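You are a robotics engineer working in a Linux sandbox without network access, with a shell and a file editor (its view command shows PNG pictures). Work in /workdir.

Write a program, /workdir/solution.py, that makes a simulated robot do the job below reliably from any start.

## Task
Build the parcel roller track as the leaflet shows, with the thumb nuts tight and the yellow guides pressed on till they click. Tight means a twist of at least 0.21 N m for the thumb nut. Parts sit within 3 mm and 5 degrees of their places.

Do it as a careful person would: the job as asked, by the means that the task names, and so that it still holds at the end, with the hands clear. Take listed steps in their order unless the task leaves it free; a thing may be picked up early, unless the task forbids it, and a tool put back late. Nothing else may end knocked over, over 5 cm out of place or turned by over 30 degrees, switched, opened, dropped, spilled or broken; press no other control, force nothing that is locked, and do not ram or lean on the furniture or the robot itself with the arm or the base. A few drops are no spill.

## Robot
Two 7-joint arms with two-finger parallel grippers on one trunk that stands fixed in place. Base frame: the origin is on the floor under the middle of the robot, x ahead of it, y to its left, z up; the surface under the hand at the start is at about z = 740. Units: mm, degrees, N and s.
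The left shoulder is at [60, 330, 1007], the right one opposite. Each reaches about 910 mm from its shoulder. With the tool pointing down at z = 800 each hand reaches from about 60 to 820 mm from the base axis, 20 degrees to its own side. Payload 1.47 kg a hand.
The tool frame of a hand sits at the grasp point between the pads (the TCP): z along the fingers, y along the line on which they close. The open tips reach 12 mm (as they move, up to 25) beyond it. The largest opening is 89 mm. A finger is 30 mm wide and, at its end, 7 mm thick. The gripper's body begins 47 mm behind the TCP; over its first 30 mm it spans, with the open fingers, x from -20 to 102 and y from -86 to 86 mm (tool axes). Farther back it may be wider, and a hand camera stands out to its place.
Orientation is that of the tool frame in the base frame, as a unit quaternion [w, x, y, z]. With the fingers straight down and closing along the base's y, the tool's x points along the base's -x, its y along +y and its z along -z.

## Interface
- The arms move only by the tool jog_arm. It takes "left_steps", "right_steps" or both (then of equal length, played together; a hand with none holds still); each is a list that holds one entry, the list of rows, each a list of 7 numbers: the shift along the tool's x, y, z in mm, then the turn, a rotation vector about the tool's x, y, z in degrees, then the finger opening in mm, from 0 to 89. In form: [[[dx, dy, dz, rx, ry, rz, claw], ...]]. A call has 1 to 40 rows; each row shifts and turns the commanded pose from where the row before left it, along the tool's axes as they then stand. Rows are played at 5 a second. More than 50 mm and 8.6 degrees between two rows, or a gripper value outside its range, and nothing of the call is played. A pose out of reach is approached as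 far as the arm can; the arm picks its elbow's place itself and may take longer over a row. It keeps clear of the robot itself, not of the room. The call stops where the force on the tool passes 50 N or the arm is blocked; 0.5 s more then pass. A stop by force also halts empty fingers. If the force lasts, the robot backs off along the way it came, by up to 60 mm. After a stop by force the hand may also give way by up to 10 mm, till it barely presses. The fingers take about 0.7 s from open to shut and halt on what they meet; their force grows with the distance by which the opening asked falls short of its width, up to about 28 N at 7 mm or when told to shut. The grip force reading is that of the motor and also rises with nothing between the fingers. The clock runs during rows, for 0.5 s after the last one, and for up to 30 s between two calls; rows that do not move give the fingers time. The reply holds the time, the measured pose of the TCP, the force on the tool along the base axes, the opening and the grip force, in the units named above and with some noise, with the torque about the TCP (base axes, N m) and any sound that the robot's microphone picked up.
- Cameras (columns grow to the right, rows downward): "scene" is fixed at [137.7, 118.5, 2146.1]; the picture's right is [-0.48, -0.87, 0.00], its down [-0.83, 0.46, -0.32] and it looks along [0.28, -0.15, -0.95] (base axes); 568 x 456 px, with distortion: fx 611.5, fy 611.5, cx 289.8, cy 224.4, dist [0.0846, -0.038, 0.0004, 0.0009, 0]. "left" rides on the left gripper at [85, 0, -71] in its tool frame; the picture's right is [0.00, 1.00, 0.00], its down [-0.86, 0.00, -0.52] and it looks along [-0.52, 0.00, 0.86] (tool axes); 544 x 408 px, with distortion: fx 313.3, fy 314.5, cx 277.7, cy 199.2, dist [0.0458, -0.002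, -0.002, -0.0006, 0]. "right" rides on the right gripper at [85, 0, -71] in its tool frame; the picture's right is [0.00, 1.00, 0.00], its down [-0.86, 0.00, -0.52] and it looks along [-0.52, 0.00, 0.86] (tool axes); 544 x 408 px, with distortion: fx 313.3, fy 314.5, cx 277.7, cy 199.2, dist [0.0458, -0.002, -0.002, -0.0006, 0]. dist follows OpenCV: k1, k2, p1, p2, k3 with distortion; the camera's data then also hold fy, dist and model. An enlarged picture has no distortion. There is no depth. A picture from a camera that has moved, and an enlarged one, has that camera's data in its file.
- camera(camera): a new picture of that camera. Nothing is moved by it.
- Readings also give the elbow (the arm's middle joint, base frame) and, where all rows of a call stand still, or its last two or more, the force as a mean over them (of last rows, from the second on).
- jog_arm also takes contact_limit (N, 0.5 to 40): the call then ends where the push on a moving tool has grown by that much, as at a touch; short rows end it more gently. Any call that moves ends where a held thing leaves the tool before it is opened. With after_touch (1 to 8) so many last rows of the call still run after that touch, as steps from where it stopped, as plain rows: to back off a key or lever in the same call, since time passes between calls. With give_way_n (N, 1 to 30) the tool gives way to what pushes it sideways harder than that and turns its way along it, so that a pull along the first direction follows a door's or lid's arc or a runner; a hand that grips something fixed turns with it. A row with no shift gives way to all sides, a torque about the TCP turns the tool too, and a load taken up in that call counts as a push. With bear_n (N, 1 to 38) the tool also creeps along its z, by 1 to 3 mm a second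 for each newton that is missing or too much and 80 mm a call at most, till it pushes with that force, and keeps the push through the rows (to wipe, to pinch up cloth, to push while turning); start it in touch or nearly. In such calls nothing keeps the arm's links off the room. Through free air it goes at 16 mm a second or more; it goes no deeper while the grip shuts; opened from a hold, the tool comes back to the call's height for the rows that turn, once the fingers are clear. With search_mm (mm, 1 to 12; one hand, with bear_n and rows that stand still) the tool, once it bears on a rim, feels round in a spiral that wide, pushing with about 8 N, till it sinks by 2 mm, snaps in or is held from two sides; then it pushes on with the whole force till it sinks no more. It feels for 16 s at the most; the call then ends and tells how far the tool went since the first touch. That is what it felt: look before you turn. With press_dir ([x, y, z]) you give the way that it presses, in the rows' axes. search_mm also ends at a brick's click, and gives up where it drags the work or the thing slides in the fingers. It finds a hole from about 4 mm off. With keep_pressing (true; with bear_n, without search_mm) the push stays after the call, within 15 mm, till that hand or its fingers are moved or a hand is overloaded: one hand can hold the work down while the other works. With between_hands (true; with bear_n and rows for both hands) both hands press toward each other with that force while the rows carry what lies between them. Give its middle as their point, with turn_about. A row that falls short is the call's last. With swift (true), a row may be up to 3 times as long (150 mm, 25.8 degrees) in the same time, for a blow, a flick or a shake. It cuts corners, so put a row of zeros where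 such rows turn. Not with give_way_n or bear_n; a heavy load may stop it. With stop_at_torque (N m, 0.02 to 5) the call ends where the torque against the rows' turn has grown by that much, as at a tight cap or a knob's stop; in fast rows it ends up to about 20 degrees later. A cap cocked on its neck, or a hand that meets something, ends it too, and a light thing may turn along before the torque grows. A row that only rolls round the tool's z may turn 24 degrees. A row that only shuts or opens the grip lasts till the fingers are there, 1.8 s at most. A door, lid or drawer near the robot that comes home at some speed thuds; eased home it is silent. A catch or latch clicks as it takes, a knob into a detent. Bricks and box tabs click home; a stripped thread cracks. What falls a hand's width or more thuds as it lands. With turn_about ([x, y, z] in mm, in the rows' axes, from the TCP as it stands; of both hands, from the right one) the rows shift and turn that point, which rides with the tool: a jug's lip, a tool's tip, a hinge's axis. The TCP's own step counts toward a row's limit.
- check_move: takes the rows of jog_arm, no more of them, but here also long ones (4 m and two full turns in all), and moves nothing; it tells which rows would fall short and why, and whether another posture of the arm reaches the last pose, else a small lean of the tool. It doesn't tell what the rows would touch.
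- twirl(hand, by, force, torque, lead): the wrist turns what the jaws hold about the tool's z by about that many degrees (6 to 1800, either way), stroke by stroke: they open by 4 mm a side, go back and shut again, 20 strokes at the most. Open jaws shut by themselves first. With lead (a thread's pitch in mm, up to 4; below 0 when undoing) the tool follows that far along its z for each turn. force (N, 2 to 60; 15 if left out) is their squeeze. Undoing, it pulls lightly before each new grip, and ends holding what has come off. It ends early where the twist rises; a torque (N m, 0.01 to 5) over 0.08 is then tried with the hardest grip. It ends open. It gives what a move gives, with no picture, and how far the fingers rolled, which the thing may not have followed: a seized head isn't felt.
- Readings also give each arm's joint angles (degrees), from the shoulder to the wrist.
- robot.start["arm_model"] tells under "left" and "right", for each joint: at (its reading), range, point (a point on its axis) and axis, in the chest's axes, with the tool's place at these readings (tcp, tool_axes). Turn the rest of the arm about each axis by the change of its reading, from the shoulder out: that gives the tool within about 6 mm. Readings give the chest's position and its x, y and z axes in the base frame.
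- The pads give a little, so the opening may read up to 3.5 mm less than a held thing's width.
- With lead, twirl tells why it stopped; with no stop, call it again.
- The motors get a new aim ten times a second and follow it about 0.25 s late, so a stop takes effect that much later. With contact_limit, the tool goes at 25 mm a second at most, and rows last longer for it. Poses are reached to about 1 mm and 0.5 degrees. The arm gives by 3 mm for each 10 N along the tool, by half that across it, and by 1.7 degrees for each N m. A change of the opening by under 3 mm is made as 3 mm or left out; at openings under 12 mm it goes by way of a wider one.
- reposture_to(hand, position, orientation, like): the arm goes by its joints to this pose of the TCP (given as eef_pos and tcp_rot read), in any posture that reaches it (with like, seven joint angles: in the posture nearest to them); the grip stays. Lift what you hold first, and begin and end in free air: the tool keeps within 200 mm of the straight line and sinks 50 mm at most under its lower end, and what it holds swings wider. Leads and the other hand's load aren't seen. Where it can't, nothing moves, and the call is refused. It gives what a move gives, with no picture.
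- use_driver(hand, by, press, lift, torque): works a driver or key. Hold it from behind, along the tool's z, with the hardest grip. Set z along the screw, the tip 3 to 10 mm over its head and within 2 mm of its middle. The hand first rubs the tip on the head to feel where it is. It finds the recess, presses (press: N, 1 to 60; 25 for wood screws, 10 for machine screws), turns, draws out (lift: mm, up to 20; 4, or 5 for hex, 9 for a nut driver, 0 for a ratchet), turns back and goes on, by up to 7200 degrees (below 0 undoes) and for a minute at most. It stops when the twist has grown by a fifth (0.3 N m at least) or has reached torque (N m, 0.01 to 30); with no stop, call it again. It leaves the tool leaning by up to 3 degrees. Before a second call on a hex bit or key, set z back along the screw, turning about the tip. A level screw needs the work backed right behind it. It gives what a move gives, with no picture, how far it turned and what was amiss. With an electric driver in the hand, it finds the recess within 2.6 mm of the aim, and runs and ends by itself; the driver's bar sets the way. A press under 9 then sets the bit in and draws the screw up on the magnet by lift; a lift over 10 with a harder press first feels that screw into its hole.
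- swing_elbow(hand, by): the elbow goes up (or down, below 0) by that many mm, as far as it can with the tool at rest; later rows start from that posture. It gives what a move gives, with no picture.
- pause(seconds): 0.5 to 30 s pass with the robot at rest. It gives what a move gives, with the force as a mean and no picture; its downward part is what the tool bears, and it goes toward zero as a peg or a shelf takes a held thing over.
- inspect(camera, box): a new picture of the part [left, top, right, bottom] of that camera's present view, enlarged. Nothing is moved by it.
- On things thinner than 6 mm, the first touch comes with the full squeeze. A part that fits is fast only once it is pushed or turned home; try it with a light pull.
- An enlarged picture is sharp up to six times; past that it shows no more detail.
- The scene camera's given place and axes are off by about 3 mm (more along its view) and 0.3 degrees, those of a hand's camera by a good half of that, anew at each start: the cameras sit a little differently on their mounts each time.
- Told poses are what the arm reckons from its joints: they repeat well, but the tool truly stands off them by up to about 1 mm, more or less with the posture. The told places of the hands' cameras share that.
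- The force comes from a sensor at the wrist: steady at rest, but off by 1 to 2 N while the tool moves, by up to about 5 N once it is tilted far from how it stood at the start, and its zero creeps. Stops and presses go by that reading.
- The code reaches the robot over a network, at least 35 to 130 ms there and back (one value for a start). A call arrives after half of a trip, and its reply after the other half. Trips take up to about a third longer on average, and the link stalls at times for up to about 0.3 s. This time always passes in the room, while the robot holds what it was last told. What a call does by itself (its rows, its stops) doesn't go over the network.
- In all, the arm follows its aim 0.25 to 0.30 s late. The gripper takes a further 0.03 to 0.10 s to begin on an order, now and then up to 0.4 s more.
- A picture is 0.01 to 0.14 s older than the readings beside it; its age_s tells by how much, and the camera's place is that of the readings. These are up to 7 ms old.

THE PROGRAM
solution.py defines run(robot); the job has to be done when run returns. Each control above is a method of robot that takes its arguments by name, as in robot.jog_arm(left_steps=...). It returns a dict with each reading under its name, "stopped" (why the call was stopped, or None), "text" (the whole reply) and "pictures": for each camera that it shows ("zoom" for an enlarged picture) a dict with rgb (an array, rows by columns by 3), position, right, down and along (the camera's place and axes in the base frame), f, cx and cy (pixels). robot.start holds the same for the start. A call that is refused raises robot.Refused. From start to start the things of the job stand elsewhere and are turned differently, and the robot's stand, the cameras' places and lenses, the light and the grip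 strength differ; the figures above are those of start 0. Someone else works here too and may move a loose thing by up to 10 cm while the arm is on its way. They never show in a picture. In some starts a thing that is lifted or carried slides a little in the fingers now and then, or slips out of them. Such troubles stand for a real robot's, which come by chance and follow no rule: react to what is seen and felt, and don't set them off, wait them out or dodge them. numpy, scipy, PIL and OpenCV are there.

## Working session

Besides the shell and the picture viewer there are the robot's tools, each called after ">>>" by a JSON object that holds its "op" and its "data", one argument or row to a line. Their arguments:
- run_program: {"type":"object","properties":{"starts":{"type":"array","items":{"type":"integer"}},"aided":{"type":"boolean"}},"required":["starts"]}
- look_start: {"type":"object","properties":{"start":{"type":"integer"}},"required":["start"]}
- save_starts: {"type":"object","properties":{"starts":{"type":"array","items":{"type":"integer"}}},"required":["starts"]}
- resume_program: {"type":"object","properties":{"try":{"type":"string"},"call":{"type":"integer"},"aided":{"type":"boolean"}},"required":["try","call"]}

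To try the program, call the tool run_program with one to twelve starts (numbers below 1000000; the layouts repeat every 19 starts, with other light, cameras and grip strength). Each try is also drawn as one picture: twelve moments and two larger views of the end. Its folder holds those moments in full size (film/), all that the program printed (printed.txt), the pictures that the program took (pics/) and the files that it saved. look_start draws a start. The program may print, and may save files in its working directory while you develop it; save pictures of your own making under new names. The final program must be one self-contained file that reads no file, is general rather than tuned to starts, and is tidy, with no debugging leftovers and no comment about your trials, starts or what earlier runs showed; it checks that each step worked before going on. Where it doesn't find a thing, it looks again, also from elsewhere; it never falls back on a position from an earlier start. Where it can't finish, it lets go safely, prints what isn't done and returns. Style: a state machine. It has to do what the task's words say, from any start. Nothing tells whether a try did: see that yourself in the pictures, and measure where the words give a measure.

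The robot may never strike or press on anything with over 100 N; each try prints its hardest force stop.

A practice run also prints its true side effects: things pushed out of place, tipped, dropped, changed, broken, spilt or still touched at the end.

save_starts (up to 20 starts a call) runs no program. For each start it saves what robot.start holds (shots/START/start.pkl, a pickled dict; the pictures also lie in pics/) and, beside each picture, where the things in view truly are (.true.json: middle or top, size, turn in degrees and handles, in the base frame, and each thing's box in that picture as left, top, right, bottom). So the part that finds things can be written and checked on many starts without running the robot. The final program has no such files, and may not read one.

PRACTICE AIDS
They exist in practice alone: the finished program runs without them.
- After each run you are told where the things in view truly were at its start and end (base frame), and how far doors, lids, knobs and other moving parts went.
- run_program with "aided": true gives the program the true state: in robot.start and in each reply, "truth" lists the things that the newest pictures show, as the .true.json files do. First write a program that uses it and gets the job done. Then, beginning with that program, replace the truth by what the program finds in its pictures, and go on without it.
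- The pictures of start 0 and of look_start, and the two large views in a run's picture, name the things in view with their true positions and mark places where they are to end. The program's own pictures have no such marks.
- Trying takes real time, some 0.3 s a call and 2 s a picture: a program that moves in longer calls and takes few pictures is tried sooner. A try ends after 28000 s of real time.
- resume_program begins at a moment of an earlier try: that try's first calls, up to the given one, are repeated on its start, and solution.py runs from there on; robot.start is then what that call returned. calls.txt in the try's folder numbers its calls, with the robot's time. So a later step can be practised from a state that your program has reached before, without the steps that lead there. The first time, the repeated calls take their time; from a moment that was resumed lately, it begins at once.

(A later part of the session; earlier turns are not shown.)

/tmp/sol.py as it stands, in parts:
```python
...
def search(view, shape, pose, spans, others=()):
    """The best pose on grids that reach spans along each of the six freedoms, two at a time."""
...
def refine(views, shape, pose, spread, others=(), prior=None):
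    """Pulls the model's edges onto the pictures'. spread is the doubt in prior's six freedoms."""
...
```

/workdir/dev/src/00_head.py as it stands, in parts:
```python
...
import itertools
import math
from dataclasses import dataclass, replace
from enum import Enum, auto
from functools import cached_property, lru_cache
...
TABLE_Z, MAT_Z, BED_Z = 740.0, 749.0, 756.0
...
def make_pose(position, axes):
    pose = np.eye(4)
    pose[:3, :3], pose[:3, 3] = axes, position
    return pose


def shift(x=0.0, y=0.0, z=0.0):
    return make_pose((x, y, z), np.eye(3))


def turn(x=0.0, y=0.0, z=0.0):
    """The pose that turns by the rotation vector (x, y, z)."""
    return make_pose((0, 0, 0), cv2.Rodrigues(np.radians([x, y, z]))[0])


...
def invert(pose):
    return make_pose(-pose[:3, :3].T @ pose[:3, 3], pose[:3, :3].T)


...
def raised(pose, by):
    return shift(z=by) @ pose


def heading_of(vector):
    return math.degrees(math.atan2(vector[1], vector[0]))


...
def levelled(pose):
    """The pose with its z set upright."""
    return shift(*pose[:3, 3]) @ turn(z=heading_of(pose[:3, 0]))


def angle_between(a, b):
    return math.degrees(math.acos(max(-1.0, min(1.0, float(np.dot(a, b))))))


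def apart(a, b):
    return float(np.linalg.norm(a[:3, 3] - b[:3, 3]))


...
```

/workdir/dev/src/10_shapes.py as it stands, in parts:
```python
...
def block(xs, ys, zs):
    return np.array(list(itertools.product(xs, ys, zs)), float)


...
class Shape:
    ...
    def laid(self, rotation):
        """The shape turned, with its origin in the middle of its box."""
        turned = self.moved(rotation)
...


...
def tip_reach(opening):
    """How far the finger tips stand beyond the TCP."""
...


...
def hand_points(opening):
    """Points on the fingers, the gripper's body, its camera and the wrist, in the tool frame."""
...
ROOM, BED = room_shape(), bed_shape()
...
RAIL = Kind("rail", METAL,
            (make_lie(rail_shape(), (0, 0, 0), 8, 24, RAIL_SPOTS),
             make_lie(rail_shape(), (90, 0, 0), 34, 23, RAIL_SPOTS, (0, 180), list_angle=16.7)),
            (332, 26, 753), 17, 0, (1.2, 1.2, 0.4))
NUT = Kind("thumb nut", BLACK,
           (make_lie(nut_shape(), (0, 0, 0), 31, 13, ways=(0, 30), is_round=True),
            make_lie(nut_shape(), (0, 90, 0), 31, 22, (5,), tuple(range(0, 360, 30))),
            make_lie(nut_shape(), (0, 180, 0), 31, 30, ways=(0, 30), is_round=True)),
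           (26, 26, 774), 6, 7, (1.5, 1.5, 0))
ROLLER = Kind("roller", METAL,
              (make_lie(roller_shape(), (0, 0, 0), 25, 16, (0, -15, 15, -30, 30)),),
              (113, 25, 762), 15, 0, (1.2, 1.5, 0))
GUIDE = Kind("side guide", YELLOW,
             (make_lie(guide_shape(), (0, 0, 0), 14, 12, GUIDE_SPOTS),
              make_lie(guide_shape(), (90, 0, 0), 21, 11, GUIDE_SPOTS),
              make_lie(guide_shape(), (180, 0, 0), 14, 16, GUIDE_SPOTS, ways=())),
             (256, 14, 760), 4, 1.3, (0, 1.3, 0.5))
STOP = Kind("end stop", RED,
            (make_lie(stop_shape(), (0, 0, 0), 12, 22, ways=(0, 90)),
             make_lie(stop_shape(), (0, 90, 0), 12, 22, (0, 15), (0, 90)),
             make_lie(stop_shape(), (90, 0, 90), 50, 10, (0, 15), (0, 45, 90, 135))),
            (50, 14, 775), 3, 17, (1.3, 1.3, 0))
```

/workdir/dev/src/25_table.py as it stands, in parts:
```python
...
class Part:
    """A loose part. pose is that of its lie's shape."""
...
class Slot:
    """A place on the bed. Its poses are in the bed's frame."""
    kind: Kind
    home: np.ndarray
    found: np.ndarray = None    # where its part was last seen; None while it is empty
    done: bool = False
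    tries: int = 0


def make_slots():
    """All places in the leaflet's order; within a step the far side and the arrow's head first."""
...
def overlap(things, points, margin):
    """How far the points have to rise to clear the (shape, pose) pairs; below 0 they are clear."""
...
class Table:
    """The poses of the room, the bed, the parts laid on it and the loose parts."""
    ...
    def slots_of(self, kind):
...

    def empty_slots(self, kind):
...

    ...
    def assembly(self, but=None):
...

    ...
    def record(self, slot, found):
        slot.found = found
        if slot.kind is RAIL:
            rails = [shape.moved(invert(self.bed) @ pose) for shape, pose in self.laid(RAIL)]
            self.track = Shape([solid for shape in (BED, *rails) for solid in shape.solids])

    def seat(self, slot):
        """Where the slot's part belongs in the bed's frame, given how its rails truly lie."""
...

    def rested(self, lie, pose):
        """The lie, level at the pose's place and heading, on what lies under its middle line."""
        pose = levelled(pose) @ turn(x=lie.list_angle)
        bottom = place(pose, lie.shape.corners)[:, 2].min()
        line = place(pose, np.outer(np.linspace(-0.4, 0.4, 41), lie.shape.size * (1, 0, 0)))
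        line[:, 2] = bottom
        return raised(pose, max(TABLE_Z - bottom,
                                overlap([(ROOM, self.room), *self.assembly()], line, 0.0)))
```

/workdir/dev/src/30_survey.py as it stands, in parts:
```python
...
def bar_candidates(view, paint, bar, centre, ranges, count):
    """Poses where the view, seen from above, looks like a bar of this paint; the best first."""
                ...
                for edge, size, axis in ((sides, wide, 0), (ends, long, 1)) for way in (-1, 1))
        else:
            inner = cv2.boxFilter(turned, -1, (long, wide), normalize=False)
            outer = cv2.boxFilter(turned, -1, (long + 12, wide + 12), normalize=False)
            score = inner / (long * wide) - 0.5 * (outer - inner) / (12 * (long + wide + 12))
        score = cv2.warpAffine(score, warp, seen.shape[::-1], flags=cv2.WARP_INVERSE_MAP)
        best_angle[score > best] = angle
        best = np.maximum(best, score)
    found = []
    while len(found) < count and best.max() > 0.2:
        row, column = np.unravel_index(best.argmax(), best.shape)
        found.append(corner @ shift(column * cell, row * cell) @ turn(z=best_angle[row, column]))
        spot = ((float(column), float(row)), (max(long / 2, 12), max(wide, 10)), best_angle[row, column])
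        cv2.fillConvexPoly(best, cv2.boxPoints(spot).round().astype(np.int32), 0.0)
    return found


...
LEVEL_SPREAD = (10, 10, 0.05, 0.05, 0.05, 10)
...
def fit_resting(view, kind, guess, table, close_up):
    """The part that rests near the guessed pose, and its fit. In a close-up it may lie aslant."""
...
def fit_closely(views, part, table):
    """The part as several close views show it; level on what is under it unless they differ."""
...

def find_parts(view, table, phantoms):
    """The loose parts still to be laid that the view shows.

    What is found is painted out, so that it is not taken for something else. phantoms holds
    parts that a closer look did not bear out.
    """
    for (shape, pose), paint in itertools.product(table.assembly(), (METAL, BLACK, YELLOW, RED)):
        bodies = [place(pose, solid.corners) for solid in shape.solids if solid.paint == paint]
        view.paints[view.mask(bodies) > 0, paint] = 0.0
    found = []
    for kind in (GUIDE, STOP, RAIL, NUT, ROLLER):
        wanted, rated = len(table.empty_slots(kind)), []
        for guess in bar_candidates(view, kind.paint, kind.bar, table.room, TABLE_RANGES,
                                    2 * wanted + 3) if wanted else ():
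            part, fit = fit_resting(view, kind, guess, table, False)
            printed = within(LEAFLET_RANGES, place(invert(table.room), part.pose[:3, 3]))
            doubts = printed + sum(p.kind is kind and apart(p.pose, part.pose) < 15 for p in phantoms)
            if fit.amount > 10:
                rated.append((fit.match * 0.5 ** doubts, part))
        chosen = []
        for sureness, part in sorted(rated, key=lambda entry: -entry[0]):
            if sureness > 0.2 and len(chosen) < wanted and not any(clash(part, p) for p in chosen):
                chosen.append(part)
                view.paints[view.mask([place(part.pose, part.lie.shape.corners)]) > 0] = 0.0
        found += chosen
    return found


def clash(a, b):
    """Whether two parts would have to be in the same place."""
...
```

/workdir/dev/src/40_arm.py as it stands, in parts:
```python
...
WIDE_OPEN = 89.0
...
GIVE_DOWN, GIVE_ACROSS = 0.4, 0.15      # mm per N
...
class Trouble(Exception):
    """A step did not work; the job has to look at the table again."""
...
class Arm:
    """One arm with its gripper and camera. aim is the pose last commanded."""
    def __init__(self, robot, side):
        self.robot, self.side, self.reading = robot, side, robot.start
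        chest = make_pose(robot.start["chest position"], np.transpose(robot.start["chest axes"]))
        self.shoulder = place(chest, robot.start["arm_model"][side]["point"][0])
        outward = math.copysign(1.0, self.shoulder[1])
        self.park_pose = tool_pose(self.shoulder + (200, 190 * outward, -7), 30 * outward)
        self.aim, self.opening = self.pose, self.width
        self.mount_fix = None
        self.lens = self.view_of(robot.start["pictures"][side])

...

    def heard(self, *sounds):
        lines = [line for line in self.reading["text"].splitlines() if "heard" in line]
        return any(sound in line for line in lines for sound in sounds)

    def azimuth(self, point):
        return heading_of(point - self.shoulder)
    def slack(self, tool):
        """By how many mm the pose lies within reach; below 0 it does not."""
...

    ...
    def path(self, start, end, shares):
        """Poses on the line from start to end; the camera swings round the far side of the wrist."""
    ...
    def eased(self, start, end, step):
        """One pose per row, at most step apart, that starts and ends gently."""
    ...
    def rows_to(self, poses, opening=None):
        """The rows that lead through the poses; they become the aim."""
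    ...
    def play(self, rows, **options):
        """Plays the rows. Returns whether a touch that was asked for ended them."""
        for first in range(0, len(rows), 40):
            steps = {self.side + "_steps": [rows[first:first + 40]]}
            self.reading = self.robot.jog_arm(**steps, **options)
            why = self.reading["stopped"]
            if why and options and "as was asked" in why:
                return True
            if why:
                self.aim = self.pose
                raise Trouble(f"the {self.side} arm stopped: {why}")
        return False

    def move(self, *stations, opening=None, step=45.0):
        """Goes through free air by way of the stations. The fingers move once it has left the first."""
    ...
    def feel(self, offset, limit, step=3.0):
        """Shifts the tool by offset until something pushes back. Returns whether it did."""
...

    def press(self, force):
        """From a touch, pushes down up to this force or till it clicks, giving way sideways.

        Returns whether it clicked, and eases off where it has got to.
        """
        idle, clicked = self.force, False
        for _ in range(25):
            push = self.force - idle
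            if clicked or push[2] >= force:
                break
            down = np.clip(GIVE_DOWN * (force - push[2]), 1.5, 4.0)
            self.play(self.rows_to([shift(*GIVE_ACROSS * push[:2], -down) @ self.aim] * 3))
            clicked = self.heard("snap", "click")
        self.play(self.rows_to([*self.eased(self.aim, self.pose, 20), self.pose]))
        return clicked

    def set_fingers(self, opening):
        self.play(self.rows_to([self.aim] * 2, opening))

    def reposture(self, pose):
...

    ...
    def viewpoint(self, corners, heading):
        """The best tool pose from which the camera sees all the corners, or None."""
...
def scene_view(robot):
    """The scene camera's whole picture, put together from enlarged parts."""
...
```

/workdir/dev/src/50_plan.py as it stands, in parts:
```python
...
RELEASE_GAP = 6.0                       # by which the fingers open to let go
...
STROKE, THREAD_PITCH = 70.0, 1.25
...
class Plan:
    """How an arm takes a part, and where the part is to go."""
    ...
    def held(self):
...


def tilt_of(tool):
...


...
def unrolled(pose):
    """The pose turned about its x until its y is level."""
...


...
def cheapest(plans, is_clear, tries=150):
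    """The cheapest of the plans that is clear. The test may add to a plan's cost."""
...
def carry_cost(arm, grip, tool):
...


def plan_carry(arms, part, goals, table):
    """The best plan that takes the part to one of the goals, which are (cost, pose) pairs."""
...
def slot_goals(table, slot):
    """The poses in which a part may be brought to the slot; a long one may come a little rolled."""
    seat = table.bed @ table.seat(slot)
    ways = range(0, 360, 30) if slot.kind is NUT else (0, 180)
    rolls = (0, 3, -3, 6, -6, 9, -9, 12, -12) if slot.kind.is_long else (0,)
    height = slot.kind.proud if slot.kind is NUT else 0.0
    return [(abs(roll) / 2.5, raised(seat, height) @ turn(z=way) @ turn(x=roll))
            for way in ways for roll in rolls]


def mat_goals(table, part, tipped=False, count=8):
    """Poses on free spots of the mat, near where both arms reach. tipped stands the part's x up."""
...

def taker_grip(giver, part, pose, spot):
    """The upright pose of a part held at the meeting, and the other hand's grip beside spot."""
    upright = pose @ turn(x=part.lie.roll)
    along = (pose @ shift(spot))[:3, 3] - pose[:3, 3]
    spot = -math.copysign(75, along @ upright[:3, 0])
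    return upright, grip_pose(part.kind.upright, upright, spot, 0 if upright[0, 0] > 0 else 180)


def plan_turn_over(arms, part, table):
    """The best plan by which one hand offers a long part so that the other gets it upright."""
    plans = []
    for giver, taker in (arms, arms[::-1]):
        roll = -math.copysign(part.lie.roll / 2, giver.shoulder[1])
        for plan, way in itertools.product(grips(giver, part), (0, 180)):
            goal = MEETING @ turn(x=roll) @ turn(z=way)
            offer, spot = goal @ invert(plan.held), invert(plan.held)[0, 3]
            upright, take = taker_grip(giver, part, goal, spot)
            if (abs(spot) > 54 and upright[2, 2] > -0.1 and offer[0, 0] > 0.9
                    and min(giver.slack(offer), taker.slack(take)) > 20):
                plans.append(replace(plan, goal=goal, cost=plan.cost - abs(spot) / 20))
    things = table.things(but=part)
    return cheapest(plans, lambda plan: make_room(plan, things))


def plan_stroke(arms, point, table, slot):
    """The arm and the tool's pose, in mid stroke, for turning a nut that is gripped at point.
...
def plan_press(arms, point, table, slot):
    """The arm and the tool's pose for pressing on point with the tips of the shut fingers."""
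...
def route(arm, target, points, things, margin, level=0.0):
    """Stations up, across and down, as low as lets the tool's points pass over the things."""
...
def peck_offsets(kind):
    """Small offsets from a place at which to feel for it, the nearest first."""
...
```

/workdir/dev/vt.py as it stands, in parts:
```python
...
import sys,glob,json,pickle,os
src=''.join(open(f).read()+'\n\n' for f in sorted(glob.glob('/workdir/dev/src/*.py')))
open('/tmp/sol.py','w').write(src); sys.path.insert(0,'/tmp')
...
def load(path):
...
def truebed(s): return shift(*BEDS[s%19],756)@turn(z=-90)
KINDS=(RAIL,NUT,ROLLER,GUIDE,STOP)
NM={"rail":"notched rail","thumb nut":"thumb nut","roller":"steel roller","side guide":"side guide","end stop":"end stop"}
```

```bash
cd /workdir; python - <<'P'
f='dev/src/10_shapes.py'; s=open(f).read()
s=s.replace("(50, 14, 775), 3, 17, (1.3, 1.3, 0))","(50, 14, 775), 20, 0, (1.3, 1.3, 0))")
open(f,'w').write(s)
f='dev/src/50_plan.py'; s=open(f).read()
s=s.replace("    height = slot.kind.proud if slot.kind is NUT else 0.0\n","").replace("raised(seat, height) @ turn(z=way) @ turn(x=roll))","raised(seat, slot.kind.proud) @ turn(z=way) @ turn(x=roll))")
open(f,'w').write(s)
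f='dev/src/25_table.py'; s=open(f).read()
s=s.replace("    done: bool = False\n    tries: int = 0\n","    engaged: bool = False       # whether making it fast has begun\n    done: bool = False\n    tries: int = 0\n")
s=s.replace('''    def rested(self, lie, pose):''','''    def misfit(self, slot, found):
        """By how much a part is off its seat: sideways, in height and in angle."""
        off, axis = invert(self.seat(slot)) @ found, 2 if slot.kind is NUT else 0
        return math.hypot(*off[:2, 3]), off[2, 3], angle_between(off[:3, axis], np.eye(3)[axis])

    def rested(self, lie, pose):''')
open(f,'w').write(s)
f='dev/src/40_arm.py'; s=open(f).read()
s=s.replace('''    def heard(self, *sounds):
        lines = [line for line in self.reading["text"].splitlines() if "heard" in line]
        return any(sound in line for line in lines for sound in sounds)

''','')
s=s.replace("        self.mount_fix = None\n","        self.mount_fix, self.clicks = None, 0\n")
s=s.replace('''            why = self.reading["stopped"]
''','''            self.clicks += bool(re.search("heard.*(snap|click)", self.reading["text"]))
            why = self.reading["stopped"]
''')
old=s[s.index("    def press(self"):s.index("    def set_fingers")]
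s=s.replace(old,'''    def press(self, force):
        """From a touch, pushes down up to this force or till it clicks, and eases off again."""
        idle, clicks = self.force, self.clicks
        for _ in range(25):
            push = self.force - idle
            if self.clicks > clicks or push[2] >= force:
                break
            down = np.clip(GIVE_DOWN * (force - push[2]), 1.5, 4.0)
            self.play(self.rows_to([shift(*GIVE_ACROSS * push[:2], -down) @ self.aim] * 3))
        self.play(self.rows_to([*self.eased(self.aim, self.pose, 20), self.pose]))

''')
open(f,'w').write(s)
f='dev/src/00_head.py'; s=open(f).read()
s=s.replace("import math\n","import math\nimport re\n")
open(f,'w').write(s)
P
cat > dev/src/60_job.py <<'P'
# --------------------------------------------------------------------------------------------
# The job
# --------------------------------------------------------------------------------------------

MOST_TROUBLES, MOST_TRIES, MOST_STROKES = 20, 12, 42
SEEN = 0.27                 # the match from which on a thing counts as seen
TOUCH = 3.0                 # N
TIGHT = 0.27                # N m, with a margin over the 0.21 asked for
GUIDE_PUSH, STOP_PUSH = 34.0, 24.0


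class State(Enum):
    FIND_BED = auto()       # find the bed, and with it the mat
    SURVEY = auto()         # find the loose parts
    CHOOSE = auto()         # take the next place in the leaflet's order, and a part for it
    LOOK = auto()           # look at that part closely
    APPROACH = auto()       # plan, and bring the open hand over it
    GRIP = auto()
    TURN_OVER = auto()      # pass a long part that lay the wrong way up to the other hand
    SET_DOWN = auto()       # put it on the mat, to take it anew
    PLACE = auto()          # bring it to its place and feel it in
    CHECK = auto()          # see that it sits there
    TIGHTEN = auto()
    PRESS = auto()
    REVIEW = auto()         # look over the whole track after a step of the leaflet
    RECOVER = auto()        # let go and get clear after a trouble
    END = auto()


def squared(held):
    """A part's pose in the tool frame once the pads have centred and aligned it."""
    x = held[:3, 0] * (1, 0, 1) / math.hypot(held[0, 0], held[2, 0])
    y = np.array([0.0, math.copysign(1.0, held[1, 1]), 0.0])
    return make_pose(held[:3, 3] * (1, 0, 1), np.c_[x, y, np.cross(x, y)])


class Job:
    """The state machine. Each state is the method of its name, and returns the next state."""

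    def __init__(self, robot):
        self.robot = robot
        self.arms = [Arm(robot, side) for side in ("right", "left")]
        self.arm = self.arms[0]         # the one at work; the other is parked
        self.table, self.bed_known = None, False
        self.scene, self.scene_fix = None, np.eye(4)
        self.slot = self.part = self.plan = self.close_up = self.after_grip = None
        self.held = None                # the pose of self.part in the tool frame while it is held
        self.phantoms, self.reviewed, self.remarks = [], set(), []
        self.troubles = self.clicks_at_grip = 0

    def run(self):
        state = State.FIND_BED
        while state is not State.END:
            state = self.step(state)
        slots = self.table.slots if self.table else make_slots()
        left = [f"{slot.kind.name} (place {number}) is not fitted"
                for number, slot in enumerate(slots, 1) if not slot.done] + self.remarks
        print("Not done: " + "; ".join(left) if left else "The roller track is built.")

    def step(self, state):
        try:
            return getattr(self, state.name.lower())()
        except (Trouble, self.robot.Refused) as trouble:
            print(f"Trouble in {state.name}: {trouble}")
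            self.troubles += 1
            for arm in self.arms:
                if not isinstance(trouble, Trouble):
                    arm.aim = arm.pose
            if self.troubles > MOST_TROUBLES + 3:
                return State.END
            carrying = self.held is not None and self.arm.grips
            return State.SET_DOWN if carrying and state is not State.SET_DOWN else State.RECOVER

    # ---- moving and looking ----

    def go(self, arm, target, opening=None):
        """Takes the arm and its load to the target, over all that is in the way."""
        if arm is not self.arm:
            self.park()
            self.arm = arm
        things = self.table.things() if self.table else []
        points = np.vstack([hand_points(round(width)) for width in (arm.width, opening or arm.width)])
        if self.held is None:
            level = 870 if math.dist(arm.aim[:2, 3], target[:2, 3]) > 120 else 0
            arm.move(*route(arm, target, points, things, 12, level), opening=opening)
        else:
            points = np.vstack([points, place(self.held, self.part.lie.shape.skin)])
            arm.move(*route(arm, target, points, things, 9), step=30)

    def park(self):
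        if not self.arm.parked:
            self.go(self.arm, self.arm.park_pose, WIDE_OPEN)

    def view_of(self, corners, arm, heading=None):
        """A hand camera's view of the corners; that arm's if it can get there."""
        for arm in sorted(self.arms, key=lambda other: other is not arm):
            way = heading_of(arm.aim[:3, 0]) if heading is None else heading
            tool = arm.viewpoint(corners, way)
            if tool is not None:
                self.go(arm, tool, WIDE_OPEN)
                return arm.look()
        raise Trouble("no hand camera can see the place")

    def nearer_arm(self, point):
        return min(self.arms, key=lambda arm: math.dist(arm.shoulder, point))

    def overviews(self):
        """Views of the table: the scene camera's, then the hand cameras' patch by patch."""
        if self.scene is None:
            if self.table:
                self.park()
            for arm in self.arms:
                arm.reposture(arm.park_pose)
            self.scene = scene_view(self.robot)
            self.scene.pose = self.scene_fix @ self.scene.pose
        yield self.scene
        for y, x in itertools.product((-480, -160, 160, 480), (470, 700)):
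            patch = place(shift(x, y, MAT_Z), block((-110, 110), (-150, 150), (0,)))
            arm = self.nearer_arm(patch.mean(axis=0))
            if arm.viewpoint(patch, 0) is not None:
                yield self.view_of(patch, arm, 0)

    def locate_track(self, view, reach=5, but=None):
        """Updates the bed's pose from a hand camera's view of it and its rails."""
        table = self.table
        others = table.laid(NUT, ROLLER, GUIDE, STOP, but=but)
        if self.held is not None:
            others.append((self.part.lie.shape, self.arm.pose @ self.held))
        prior = shift(*table.bed[:2, 3], BED_Z) @ turn(z=heading_of(table.bed[:3, 0]))
        rough = search(view, table.track, prior, (reach, reach, 0, 0, 0, reach / 4), others)
        fit = refine([view], table.track, rough, (0.5, 0.5, 0.2, 0.01, 0.01, 0.2), others, prior)
        self.bed_known = fit.match > SEEN
        if not self.bed_known:
            raise Trouble("the bed is not where it was")
        table.bed = fit.pose

    def locate_held(self, view):
        """Updates how the part sits in the fingers, where it may have slid or swung."""
        shape, pose = self.part.lie.shape, self.arm.pose @ self.held
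        along = 0 if self.part.kind is GUIDE else 12
        rough = search(view, shape, pose, (along, 0, 10, 0, 10, 0))
        fit = refine([view], shape, rough, (along or 0.02, 0.3, 1, 0.05, 1, 0.2))
        if fit.match < SEEN:
            raise Trouble(f"the {self.part.kind.name} is not in the fingers as it was")
        self.held = invert(self.arm.pose) @ fit.pose

    def locate_laid(self, view, slot):
        """The pose, in the bed's frame, in which the view shows the slot's part; or None."""
        table, shape = self.table, slot.kind.upright.shape
        others, expected = table.assembly(but=slot), table.bed @ slot.found
        rough = search(view, shape, expected, (6, 6, 0, 0, 0, 30 if slot.kind is NUT else 2), others)
        fit = refine([view], shape, rough, (1, 1, 1, 0.1, 1, 10), others, expected)
        return invert(table.bed) @ fit.pose if fit.match > SEEN else None

    def make_plan(self):
        """How to take the part, and the state that follows the grip."""
        part, table = self.part, self.table
        if part.lie is part.kind.upright:
            plan, after = plan_carry(self.arms, part, slot_goals(table, self.slot), table), State.PLACE
        elif part.kind.is_long:
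            plan, after = plan_turn_over(self.arms, part, table), State.TURN_OVER
        else:
            plan, after = plan_carry(self.arms, part, mat_goals(table, part, True), table), State.SET_DOWN
        if plan is None:
            plan, after = plan_carry(self.arms, part, mat_goals(table, part), table), State.SET_DOWN
        return plan, after

    def update_part(self, part):
        self.table.loose = [part] + [other for other in self.table.loose if other is not self.part
                                     and not (other.kind is part.kind and clash(other, part))]
        self.part = part

    def let_go(self):
        self.arm.set_fingers(round(self.part.lie.width + RELEASE_GAP))
        self.held = None

    def finish_slot(self):
        kind, self.slot.done = self.slot.kind, True
        if kind in self.reviewed or not all(slot.done for slot in self.table.slots_of(kind)):
            return State.CHOOSE
        return State.REVIEW

    # ---- states ----

    def find_bed(self):
        self.scene = None
        view, seen = next(((view, pose) for view in self.overviews()
                           for pose in [find_bed(view)] if pose is not None), (None, None))
        if seen is None:
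            raise Trouble("the bed is nowhere to be seen")
        if self.table is None:
            self.table = Table(shift(*seen[:2, 3], BED_Z) @ turn(z=heading_of(seen[:3, 0])))
        self.table.bed = seen
        self.locate_track(self.view_of(place(seen, BED.box), self.arm, 0), reach=12)
        if view is self.scene:
            fix = self.table.bed @ invert(seen)
            self.scene_fix, view.pose = fix @ self.scene_fix, fix @ view.pose
        return State.SURVEY

    def survey(self):
        table, found = self.table, []
        wanted = next((slot.kind for slot in table.slots if slot.found is None), None)
        for view in self.overviews():
            self.scene = None
            found += [part for part in find_parts(view, table, self.phantoms)
                      if not any(clash(part, other) for other in found)]
            table.loose = list(found)
            if wanted is None or any(part.kind is wanted for part in found):
                return State.CHOOSE
        self.phantoms, self.troubles = [], self.troubles + MOST_TROUBLES // 3
        raise Trouble(f"no {wanted.name} is to be seen")

    def choose(self):
        table = self.table
        self.slot = next((slot for slot in table.slots if not slot.done), None)
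        if self.slot is None or self.slot.tries >= MOST_TRIES:
            self.park()
            return State.END
        self.slot.tries += 1
        if self.slot.found is not None:
            return State.CHECK
        parts = [part for part in table.loose if part.kind is self.slot.kind]
        if not parts:
            return State.SURVEY
        distances = [[apart(part.pose, table.bed @ slot.home) ** 2 for part in parts]
                     for slot in table.empty_slots(self.slot.kind)[:len(parts)]]
        self.part = parts[linear_sum_assignment(distances)[1][0]]
        return State.LOOK

    def look(self):
        guess, kind, table = self.part, self.part.kind, self.table
        plan, _ = self.make_plan()
        arm = plan.arm if plan else self.nearer_arm(guess.pose[:3, 3])
        heading = heading_of(plan.grip[:3, 0]) if plan else 0
        view = self.view_of(place(guess.pose, guess.lie.shape.box), arm, heading)
        part, fit = fit_resting(view, kind, guess.pose, table, True)
        if fit.match < SEEN + 0.1:
            paint_out_assembly(view, table)
            for pose in bar_candidates(view, kind.paint, kind.bar, guess.pose, [(-240, 240)] * 2, 3):
                part, fit = max((part, fit), fit_resting(view, kind, pose, table, True),
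                                key=lambda result: result[1].match)
        if fit.match < SEEN:
            self.phantoms.append(guess)
            raise Trouble(f"the {kind.name} is not where it seemed to be")
        self.close_up = view
        self.update_part(fit_closely([view], part, table))
        return State.APPROACH if apart(part.pose, guess.pose) < 25 else State.CHOOSE

    def approach(self):
        part = self.part
        plan, self.after_grip = self.make_plan()
        if plan is None:
            self.phantoms.append(part)
            raise Trouble(f"no hand can get at the {part.kind.name}")
        self.go(plan.arm, raised(plan.grip, part.lie.depth + 40), plan.opening)
        view, shape, others = plan.arm.look(), part.lie.shape, self.table.assembly()
        rough = search(view, shape, part.pose, (0 if part.kind is GUIDE else 5, 5, 0, 0, 0, 2), others)
        fit = refine([view], shape, rough, (0.1 if part.kind is GUIDE else 5, *LEVEL_SPREAD[1:]), others)
        if fit.match < SEEN:
            return State.CHOOSE
        self.update_part(fit_closely([self.close_up, view], replace(part, pose=fit.pose), self.table))
        if self.part.lie is not part.lie or apart(self.part.pose, part.pose) > 6:
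            return State.CHOOSE
        moved = unrolled(self.part.pose) @ invert(unrolled(part.pose))
        if part.lie.is_round or angle_between(moved[:3, 0], (1, 0, 0)) > 90:
            moved = shift(*self.part.pose[:3, 3] - part.pose[:3, 3])
        self.plan = replace(plan, grip=moved @ plan.grip, part=replace(plan.part, pose=moved @ plan.part.pose))
        return State.GRIP

    def grip(self):
        arm, plan, part = self.arm, self.plan, self.part
        above = part.lie.depth + 5
        arm.move(raised(plan.grip, above))
        if arm.feel((0, 0, -above), TOUCH + 1, step=4) and arm.pose[2, 3] > plan.grip[2, 3] + 4:
            raise Trouble(f"the fingers met something on their way to the {part.kind.name}")
        arm.set_fingers(0)
        if not -4.5 < arm.width - part.lie.width < 3:
            width = arm.width
            arm.set_fingers(plan.opening)
            raise Trouble(f"the fingers shut to {width} mm on the {part.kind.name}")
        self.held = squared(invert(arm.pose) @ plan.part.pose)
        self.clicks_at_grip = sum(arm.clicks for arm in self.arms)
        self.table.loose.remove(part)
        if part.kind is ROLLER:
            self.table.chocks.append(levelled(part.pose))
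        return self.after_grip

    def turn_over(self):
        giver, part = self.arm, self.part
        taker = next(arm for arm in self.arms if arm is not giver)
        offer = self.plan.goal @ invert(self.held)
        giver.move(raised(giver.aim, 70), step=30)
        giver.move(offer, step=30)
        self.locate_held(giver.look())
        upright, take = taker_grip(part, giver.pose @ self.held, invert(self.held)[0, 3])
        ready = take @ shift(z=-70)
        try:
            taker.move(ready, opening=45)
            taker.move(take @ shift(z=-30))
            if taker.feel(30 * take[:3, 2], TOUCH + 1):
                raise Trouble(f"the other hand bumped into the {part.kind.name}")
            taker.set_fingers(0)
            if not -4.5 < taker.width - part.kind.upright.width < 3:
                raise Trouble(f"the other hand missed the {part.kind.name}")
        except Trouble:
            taker.set_fingers(45)
            taker.move(ready, taker.park_pose)
            raise
        self.part, self.arm = Part(part.kind, part.kind.upright, upright), taker
        self.held, self.plan = squared(invert(taker.pose) @ upright), None
        giver.set_fingers(50)
        giver.move(giver.aim @ shift(z=-70), giver.park_pose)
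        return State.SET_DOWN

    def set_down(self):
        arm, part, table = self.arm, self.part, self.table
        tipped = self.plan is not None and abs(self.plan.goal[2, 0]) > 0.9
        goal = plan_set_down(arm, part, self.held, mat_goals(table, part, tipped), table)
        if goal is None:
            raise Trouble(f"there is no room to set the {part.kind.name} down")
        self.go(arm, raised(goal, 25) @ invert(self.held))
        self.locate_held(arm.look())
        arm.move(raised(goal, 8) @ invert(self.held))
        arm.feel((0, 0, -20), TOUCH, step=2)
        self.let_go()
        table.loose.append(Part(part.kind, part.kind.upright, goal @ turn(y=90)) if tipped
                           else replace(part, pose=goal))
        arm.move(raised(arm.aim, 45))
        return State.CHOOSE if self.bed_known else State.FIND_BED

    def place(self):
        arm, slot, table, kind = self.arm, self.slot, self.table, self.slot.kind
        in_bed = invert(table.bed) @ self.plan.goal
        leeway = 3.2 + kind.upright.shape.high[1] * abs(in_bed[2, 1]) * (kind is not ROLLER)
        self.go(arm, raised(self.plan.goal, kind.entry + 10) @ invert(self.held))
        for peck in peck_offsets(kind):
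            view = arm.look()
            self.locate_held(view)
            self.locate_track(view)
            tool = table.bed @ in_bed @ peck @ invert(self.held)
            hand = place(tool, hand_points(round(kind.upright.width + RELEASE_GAP)))
            if arm.slack(tool) < 0 or overlap(table.things(), hand, 0.0) > 2:
                raise Trouble(f"the {kind.name} has slid too far in the fingers")
            arm.move(raised(tool, kind.entry + 4), step=20)
            touched = arm.feel((0, 0, -kind.entry - 8), TOUCH, step=2)
            if touched and kind is STOP:
                arm.press(STOP_PUSH)
            if touched and arm.pose[2, 3] - tool[2, 3] < leeway:
                self.let_go()
                slot.found = raised(table.seat(slot), kind.proud)
                return State.CHECK
            arm.move(raised(arm.aim, tool[2, 3] + kind.entry + 10 - arm.aim[2, 3]), step=20)
        raise Trouble(f"the {kind.name} does not go into its place")

    def check(self):
        slot, table, kind = self.slot, self.table, self.slot.kind
        shape = kind.upright.shape
        view = self.view_of(place(table.bed @ slot.found, shape.box), self.arm)
        self.locate_track(view, but=slot)
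        found = self.locate_laid(view, slot)
        if found is not None:
            sideways, high, angle = table.misfit(slot, found)
            fits = sideways < 2.3 and high < kind.proud + 3.3 and angle < (2 if kind.is_long else 6)
        if found is None or not (fits or (slot.engaged and sideways < 6)):
            print(f"The {kind.name} does not sit in its place; it is taken again.")
            table.record(slot, None)
            slot.engaged = False
            return State.SURVEY
        table.record(slot, found)
        if kind is NUT:
            return State.TIGHTEN
        return State.PRESS if kind in (GUIDE, STOP) else self.finish_slot()

    def tighten(self):
        slot, table = self.slot, self.table
        height = float(np.clip(slot.found[2, 3] - slot.home[2, 3], 0, NUT.proud))
        point = place(table.bed @ slot.home, (0, 0, NUT.upright.shape.high[2] - 7 + height))
        plan = plan_stroke(self.arms, point, table, slot)
        if plan is None:
            raise Trouble("no hand can turn the thumb nut")
        arm, middle, opening = plan.arm, plan.grip, 42
        arc = [turn(z=angle) for angle in np.linspace(-STROKE / 2, STROKE / 2, 4)]
        self.go(arm, raised(middle @ arc[-1], 25), opening)
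        if arm.feel((0, 0, -25), TOUCH + 1, step=4):
            raise Trouble("the fingers met something on their way to the thumb nut")
        arm.set_fingers(opening)
        idle_force, idle_torque, slot.engaged = arm.force, arm.torque, True
        for _ in range(MOST_STROKES):
            rows = arm.rows_to([arm.aim, *(middle @ step for step in arc[::-1])], opening)
            rows += arm.rows_to([middle @ step for step in (arc[0], arc[0], *arc[1:], arc[-1], arc[-1])], 0)
            arm.play(rows)
            if not -4.5 < arm.width - NUT.upright.width < 5:
                raise Trouble("the thumb nut is not between the fingers")
            force = arm.force - idle_force
            torque = arm.torque - idle_torque + np.cross(arm.pose[:3, 3] - point, force) / 1000
            if torque[2] >= TIGHT:
                arm.set_fingers(opening)
                slot.found = slot.home
                return self.finish_slot()
            sink = min(height, THREAD_PITCH * STROKE / 360)
            height, middle = height - sink, shift(*GIVE_ACROSS / 2 * force[:2], -sink) @ middle
        raise Trouble("the thumb nut does not get tight")

    def press(self):
        slot, table, kind = self.slot, self.table, self.slot.kind
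        top = place(table.bed @ slot.found, (0, 0, kind.upright.shape.high[2]))
        plan = plan_press(self.arms, top, table, slot)
        if plan is None:
            raise Trouble(f"no hand can press on the {kind.name}")
        arm, slot.engaged = plan.arm, True
        self.go(arm, raised(plan.grip, 20), 0)
        if not arm.feel((0, 0, -30), TOUCH, step=2):
            raise Trouble(f"the {kind.name} is not under the fingers")
        arm.press(GUIDE_PUSH if kind is GUIDE else STOP_PUSH)
        high = arm.pose[2, 3] - plan.grip[2, 3] + slot.found[2, 3] - slot.home[2, 3]
        arm.move(raised(arm.aim, 25))
        if high > 2.8 or (kind is GUIDE and sum(arm.clicks for arm in self.arms) == self.clicks_at_grip):
            raise Trouble(f"the {kind.name} has not gone home")
        slot.found = raised(slot.found, slot.home[2, 3] - slot.found[2, 3])
        return self.finish_slot()

    def review(self):
        table, kind = self.table, self.slot.kind
        view = self.view_of(place(table.bed, BED.box), self.arm, 0)
        self.locate_track(view)
        self.reviewed.add(kind)
        self.remarks = []
        for slot in table.slots:
            if slot.found is not None:
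                found = self.locate_laid(view, slot)
                sideways, high, angle = table.misfit(slot, found) if found is not None else [math.inf] * 3
                if sideways < 3 and high < 3 and angle < 5:
                    if slot.kind is RAIL and kind is NUT:
                        table.record(slot, found)
                elif slot.kind is kind:
                    slot.done = False
                else:
                    self.remarks.append(f"a {slot.kind.name} may have left its place")
        return State.CHOOSE

    def recover(self):
        arm, self.scene = self.arm, None
        if self.held is not None and arm.grips:
            arm.feel((0, 0, TABLE_Z - arm.aim[2, 3]), TOUCH, step=4)
        self.held = None
        arm.set_fingers(min(round(arm.width + RELEASE_GAP), WIDE_OPEN))
        self.park()
        if self.troubles > MOST_TROUBLES:
            return State.END
        return State.SURVEY if self.bed_known else State.FIND_BED


def run(robot):
    Job(robot).run()
P
python - <<'P'
f='/workdir/dev/src/50_plan.py'; s=open(f).read()
s=s.replace("def taker_grip(giver, part, pose, spot):","def taker_grip(part, pose, spot):").replace("taker_grip(giver, part, goal, spot)","taker_grip(part, goal, spot)")
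s=s.replace('''def taker_grip(''','''def plan_set_down(arm, part, held, goals, table):
    """The best of the goals for a part that is in the hand already, or None."""
    plans = [Plan(arm, part, goal @ invert(held), goal, cost + carry_cost(arm, arm.aim, goal @ invert(held)))
             for cost, goal in goals]
    hand, things = hand_points(round(part.lie.width + RELEASE_GAP)), table.things()
    best = cheapest([plan for plan in plans if plan.cost < math.inf],
                    lambda plan: overlap(things, place(plan.grip, hand), 0.0) < 1.5)
    return best.goal if best else None


def taker_grip(''')
open(f,'w').write(s)
f='/workdir/dev/src/30_survey.py'; s=open(f).read()
old=s[s.index("    for (shape, pose), paint in itertools.product(table.assembly()"):s.index("    found = []\n    for kind in (GUIDE")]
s=s.replace(old,"    paint_out_assembly(view, table)\n")
s=s.replace("def find_parts(",'''def paint_out_assembly(view, table):
    """Keeps what is laid already from being taken for a loose part."""
'''+old+"\n\ndef find_parts(")
open(f,'w').write(s)
f='/workdir/dev/src/25_table.py'; s=open(f).read()
s=s.replace('''        slot.found = found
        if slot.kind is RAIL:
''','''        slot.found = found
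        if slot.kind is RAIL and found is not None:
            slot.found = shift(*found[:2, 3], slot.home[2, 3]) @ turn(z=heading_of(found[:3, 0]))
        if slot.kind is RAIL:
''')
open(f,'w').write(s)
P
dev/build.sh; cat > /tmp/tp.py <<'P'
# offline planning over all layouts, from the true places
import sys; sys.path.insert(0,'/workdir/dev')
from vt import *
import time
class R: pass
def parts_of(s):
    T={}
    for f in glob.glob(f'/workdir/shots/{s}/pics/*.true.json'):
        for t in json.load(open(f))['things']: T[(t['name'],tuple(t['centre']))]=t
    out=[]
    for t in T.values():
        k=[k for k in KINDS if NM[k.name]==t['name']]
        if not k: continue
        k=k[0]; lie=k.upright
        if k is GUIDE: lie=k.lies[{90:1,180:2}.get(t['tilt'],0)]
        out.append(Part(k,lie,shift(*t['centre'])@turn(z=t['yaw']+(90 if k in (ROLLER,STOP) else 0))))
    return out
if __name__=='__main__':
  for s in map(int,sys.argv[1:]):
    r=R(); r.start=pickle.load(open(f'/workdir/shots/{s}/start.pkl','rb')); J=Job(r); J.table=T=Table(truebed(s))
    for a in J.arms: a.aim=a.park_pose
    T.loose=[replace(p,pose=T.rested(p.lie,p.pose)) for p in parts_of(s)]; t0=time.time(); o=[]
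    while J.choose() is State.LOOK if any(not x.done for x in T.slots) else False:
        p,after=J.make_plan(); k=J.slot.kind
        if p is None: o.append(k.name+' NONE')
        else:
            h=invert(p.held); tool=p.goal@h
            o.append(f"{k.name[-4:]}:{p.arm.side[0]}{'' if after is State.PLACE else after.name} s{h[0,3]+(tip_reach(p.part.lie.width)-5)*h[0,2]:.0f} l{tilt_of(p.grip):.0f} r{math.degrees(math.asin(abs(p.goal[2,1]))):.0f} o{p.opening-p.part.lie.width:.0f} c{p.cost:.0f}")
        T.loose.remove(J.part); T.record(J.slot,J.slot.home); J.slot.done=True
        pt=place(T.bed@J.slot.home,(0,0,k.upright.shape.high[2]))
        if k is NUT: q=plan_stroke(J.arms,pt,T,J.slot); o[-1]+=' T'+(f'{q.arm.side[0]}{tilt_of(q.grip):.0f}' if q else 'NONE')
        if k in (GUIDE,STOP): q=plan_press(J.arms,pt,T,J.slot); o[-1]+=' P'+(f'{q.arm.side[0]}{tilt_of(q.grip):.0f}' if q else 'NONE')
    print(s,f'{time.time()-t0:.0f}s',*o,sep=' | ')
P
python /tmp/tp.py 0 1 4 11 13
```

```text
1777 solution.py
0 | 1s | rail:r s0 l0 r0 o20 c2 | rail:r s0 l0 r0 o20 c2 |  nut:r s0 l0 r0 o20 c1 Tr0 |  nut:r s-0 l0 r0 o20 c1 Tr0 |  nut:l s-0 l10 r0 o20 c2 Tl4 |  nut:r s0 l0 r0 o20 c1 Tr0 | ller:r s-30 l10 r0 o20 c4 | ller:r s0 l0 r0 o20 c1 | ller:r s0 l0 r0 o20 c1 | ller:l s-30 l10 r0 o20 c3 | ller:l s-30 l0 r0 o20 c2 | ller:l s0 l0 r0 o20 c1 | ller:l s0 l0 r0 o20 c1 | uide:r s0 l0 r0 o20 c2 Pr0 | uide:r s-0 l0 r0 o20 c2 Pr0 | stop:r s0 l0 r0 o20 c1 Pr0
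1 | 1s | rail:l s-95 l30 r9 o20 c13 | rail:r s0 l10 r0 o20 c3 |  nut:r s-0 l20 r0 o20 c3 Tr16 |  nut:r s-0 l0 r0 o20 c1 Tr0 |  nut:l s-0 l20 r0 o20 c3 Tl16 |  nut:l s0 l0 r0 o20 c1 Tl0 | ller:l s-30 l20 r0 o20 c4 | ller:l s-30 l20 r0 o20 c4 | ller:l s-30 l10 r0 o20 c3 | ller:l s-30 l10 r0 o20 c3 | ller:l s0 l10 r0 o20 c2 | ller:l s-30 l0 r0 o20 c2 | ller:l s-30 l0 r0 o20 c2 | uide:rSET_DOWN s0 l10 r0 o13 c4 Pl30 | uide:r s0 l10 r0 o20 c3 Pl0 | stop:r s-0 l10 r0 o20 c2 Pr10
4 | 1s | rail:r s0 l0 r0 o20 c2 | rail:r s0 l0 r0 o20 c2 |  nut:r s-0 l0 r0 o20 c1 Tr0 |  nut:r s-0 l0 r0 o20 c1 Tr0 |  nut:l s-0 l0 r0 o20 c1 Tl0 |  nut:r s0 l0 r0 o20 c1 Tr0 | ller:l s-30 l20 r0 o20 c4 | ller:r s0 l0 r0 o20 c1 | ller:r s-30 l0 r0 o20 c2 | ller:l s-15 l0 r0 o20 c2 | ller:l s0 l0 r0 o20 c1 | ller:l s0 l0 r0 o20 c1 | ller:l s0 l0 r0 o20 c1 | uide:r s0 l0 r0 o20 c2 Pr0 | uide:rTURN_OVER s-75 l10 r45 o20 c1 Pr0 | stop:r s0 l0 r0 o20 c1 Pr0
11 | 1s | rail:r s0 l10 r3 o20 c5 | rail:r s0 l0 r0 o20 c2 |  nut:r s0 l10 r0 o20 c2 Tr4 |  nut:r s-0 l0 r0 o20 c1 Tr0 |  nut:l s-0 l10 r0 o20 c2 Tl8 |  nut:l s-0 l0 r0 o20 c1 Tl0 | ller:l s-30 l30 r0 o20 c6 | ller:r s-15 l0 r0 o20 c2 | ller:r s-30 l10 r0 o20 c4 | ller:l s-30 l10 r0 o20 c3 | ller:l s0 l10 r0 o20 c2 | ller:l s-15 l0 r0 o20 c2 | ller:l s0 l0 r0 o20 c1 | uide:r s0 l30 r0 o20 c6 Pr20 | uide:rTURN_OVER s75 l0 r90 o20 c-1 Pr0 | stop:r s0 l0 r0 o20 c1 Pr0
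13 | 1s | rail:r s-19 l30 r0 o20 c7 | rail:r s0 l0 r0 o20 c2 |  nut:r s-0 l10 r0 o20 c2 Tr4 |  nut:r s-0 l0 r0 o20 c1 Tr0 |  nut:l s-0 l10 r0 o20 c2 Tl8 |  nut:l s-0 l0 r0 o20 c1 Tl0 | ller:l s-30 l20 r0 o20 c4 | ller:r s-30 l10 r0 o20 c3 | ller:l s-30 l10 r0 o20 c3 | ller:l s-30 l0 r0 o20 c2 | ller:l s-15 l0 r0 o20 c1 | ller:l s0 l0 r0 o20 c1 | ller:l s0 l0 r0 o20 c1 | uide:r s0 l30 r3 o20 c7 Pr20 | uide:r s-0 l0 r0 o20 c2 Pr0 | stop:r s0 l0 r0 o20 c1 Pr0
```

```bash
cd /workdir; ls; ls dev dev/src; wc -l dev/src/*.py solution.py; cat dev/build.sh
```

```text
__pycache__
dev
mont.py
pics
runs
shots
solution.py
start0
tr.py
view
dev:
a1.py
a2.py
a3.py
a4.py
a5.py
build.sh
c1.py
cam.py
e1.py
e2.py
e3.py
e4.py
e5.py
f1.py
lib0.py
lib1.py
m1.py
mm.py
src
vt.py

dev/src:
00_head.py
10_shapes.py
20_vision.py
25_table.py
30_survey.py
40_arm.py
50_plan.py
60_job.py
    84 dev/src/00_head.py
   271 dev/src/10_shapes.py
   247 dev/src/20_vision.py
   106 dev/src/25_table.py
   165 dev/src/30_survey.py
   220 dev/src/40_arm.py
   216 dev/src/50_plan.py
   454 dev/src/60_job.py
  1777 solution.py
  3540 total
#!/bin/bash
# build.sh [extra files]: joins the sources into solution.py
cd /workdir; python - "$@" <<'P'
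import sys,glob
parts=[open(f).read().strip('\n') for f in sorted(glob.glob('dev/src/*.py'))+sys.argv[1:]]
open('solution.py','w').write('\n\n\n'.join(parts)+'\n')
P
python -m py_compile solution.py && wc -l solution.py
```

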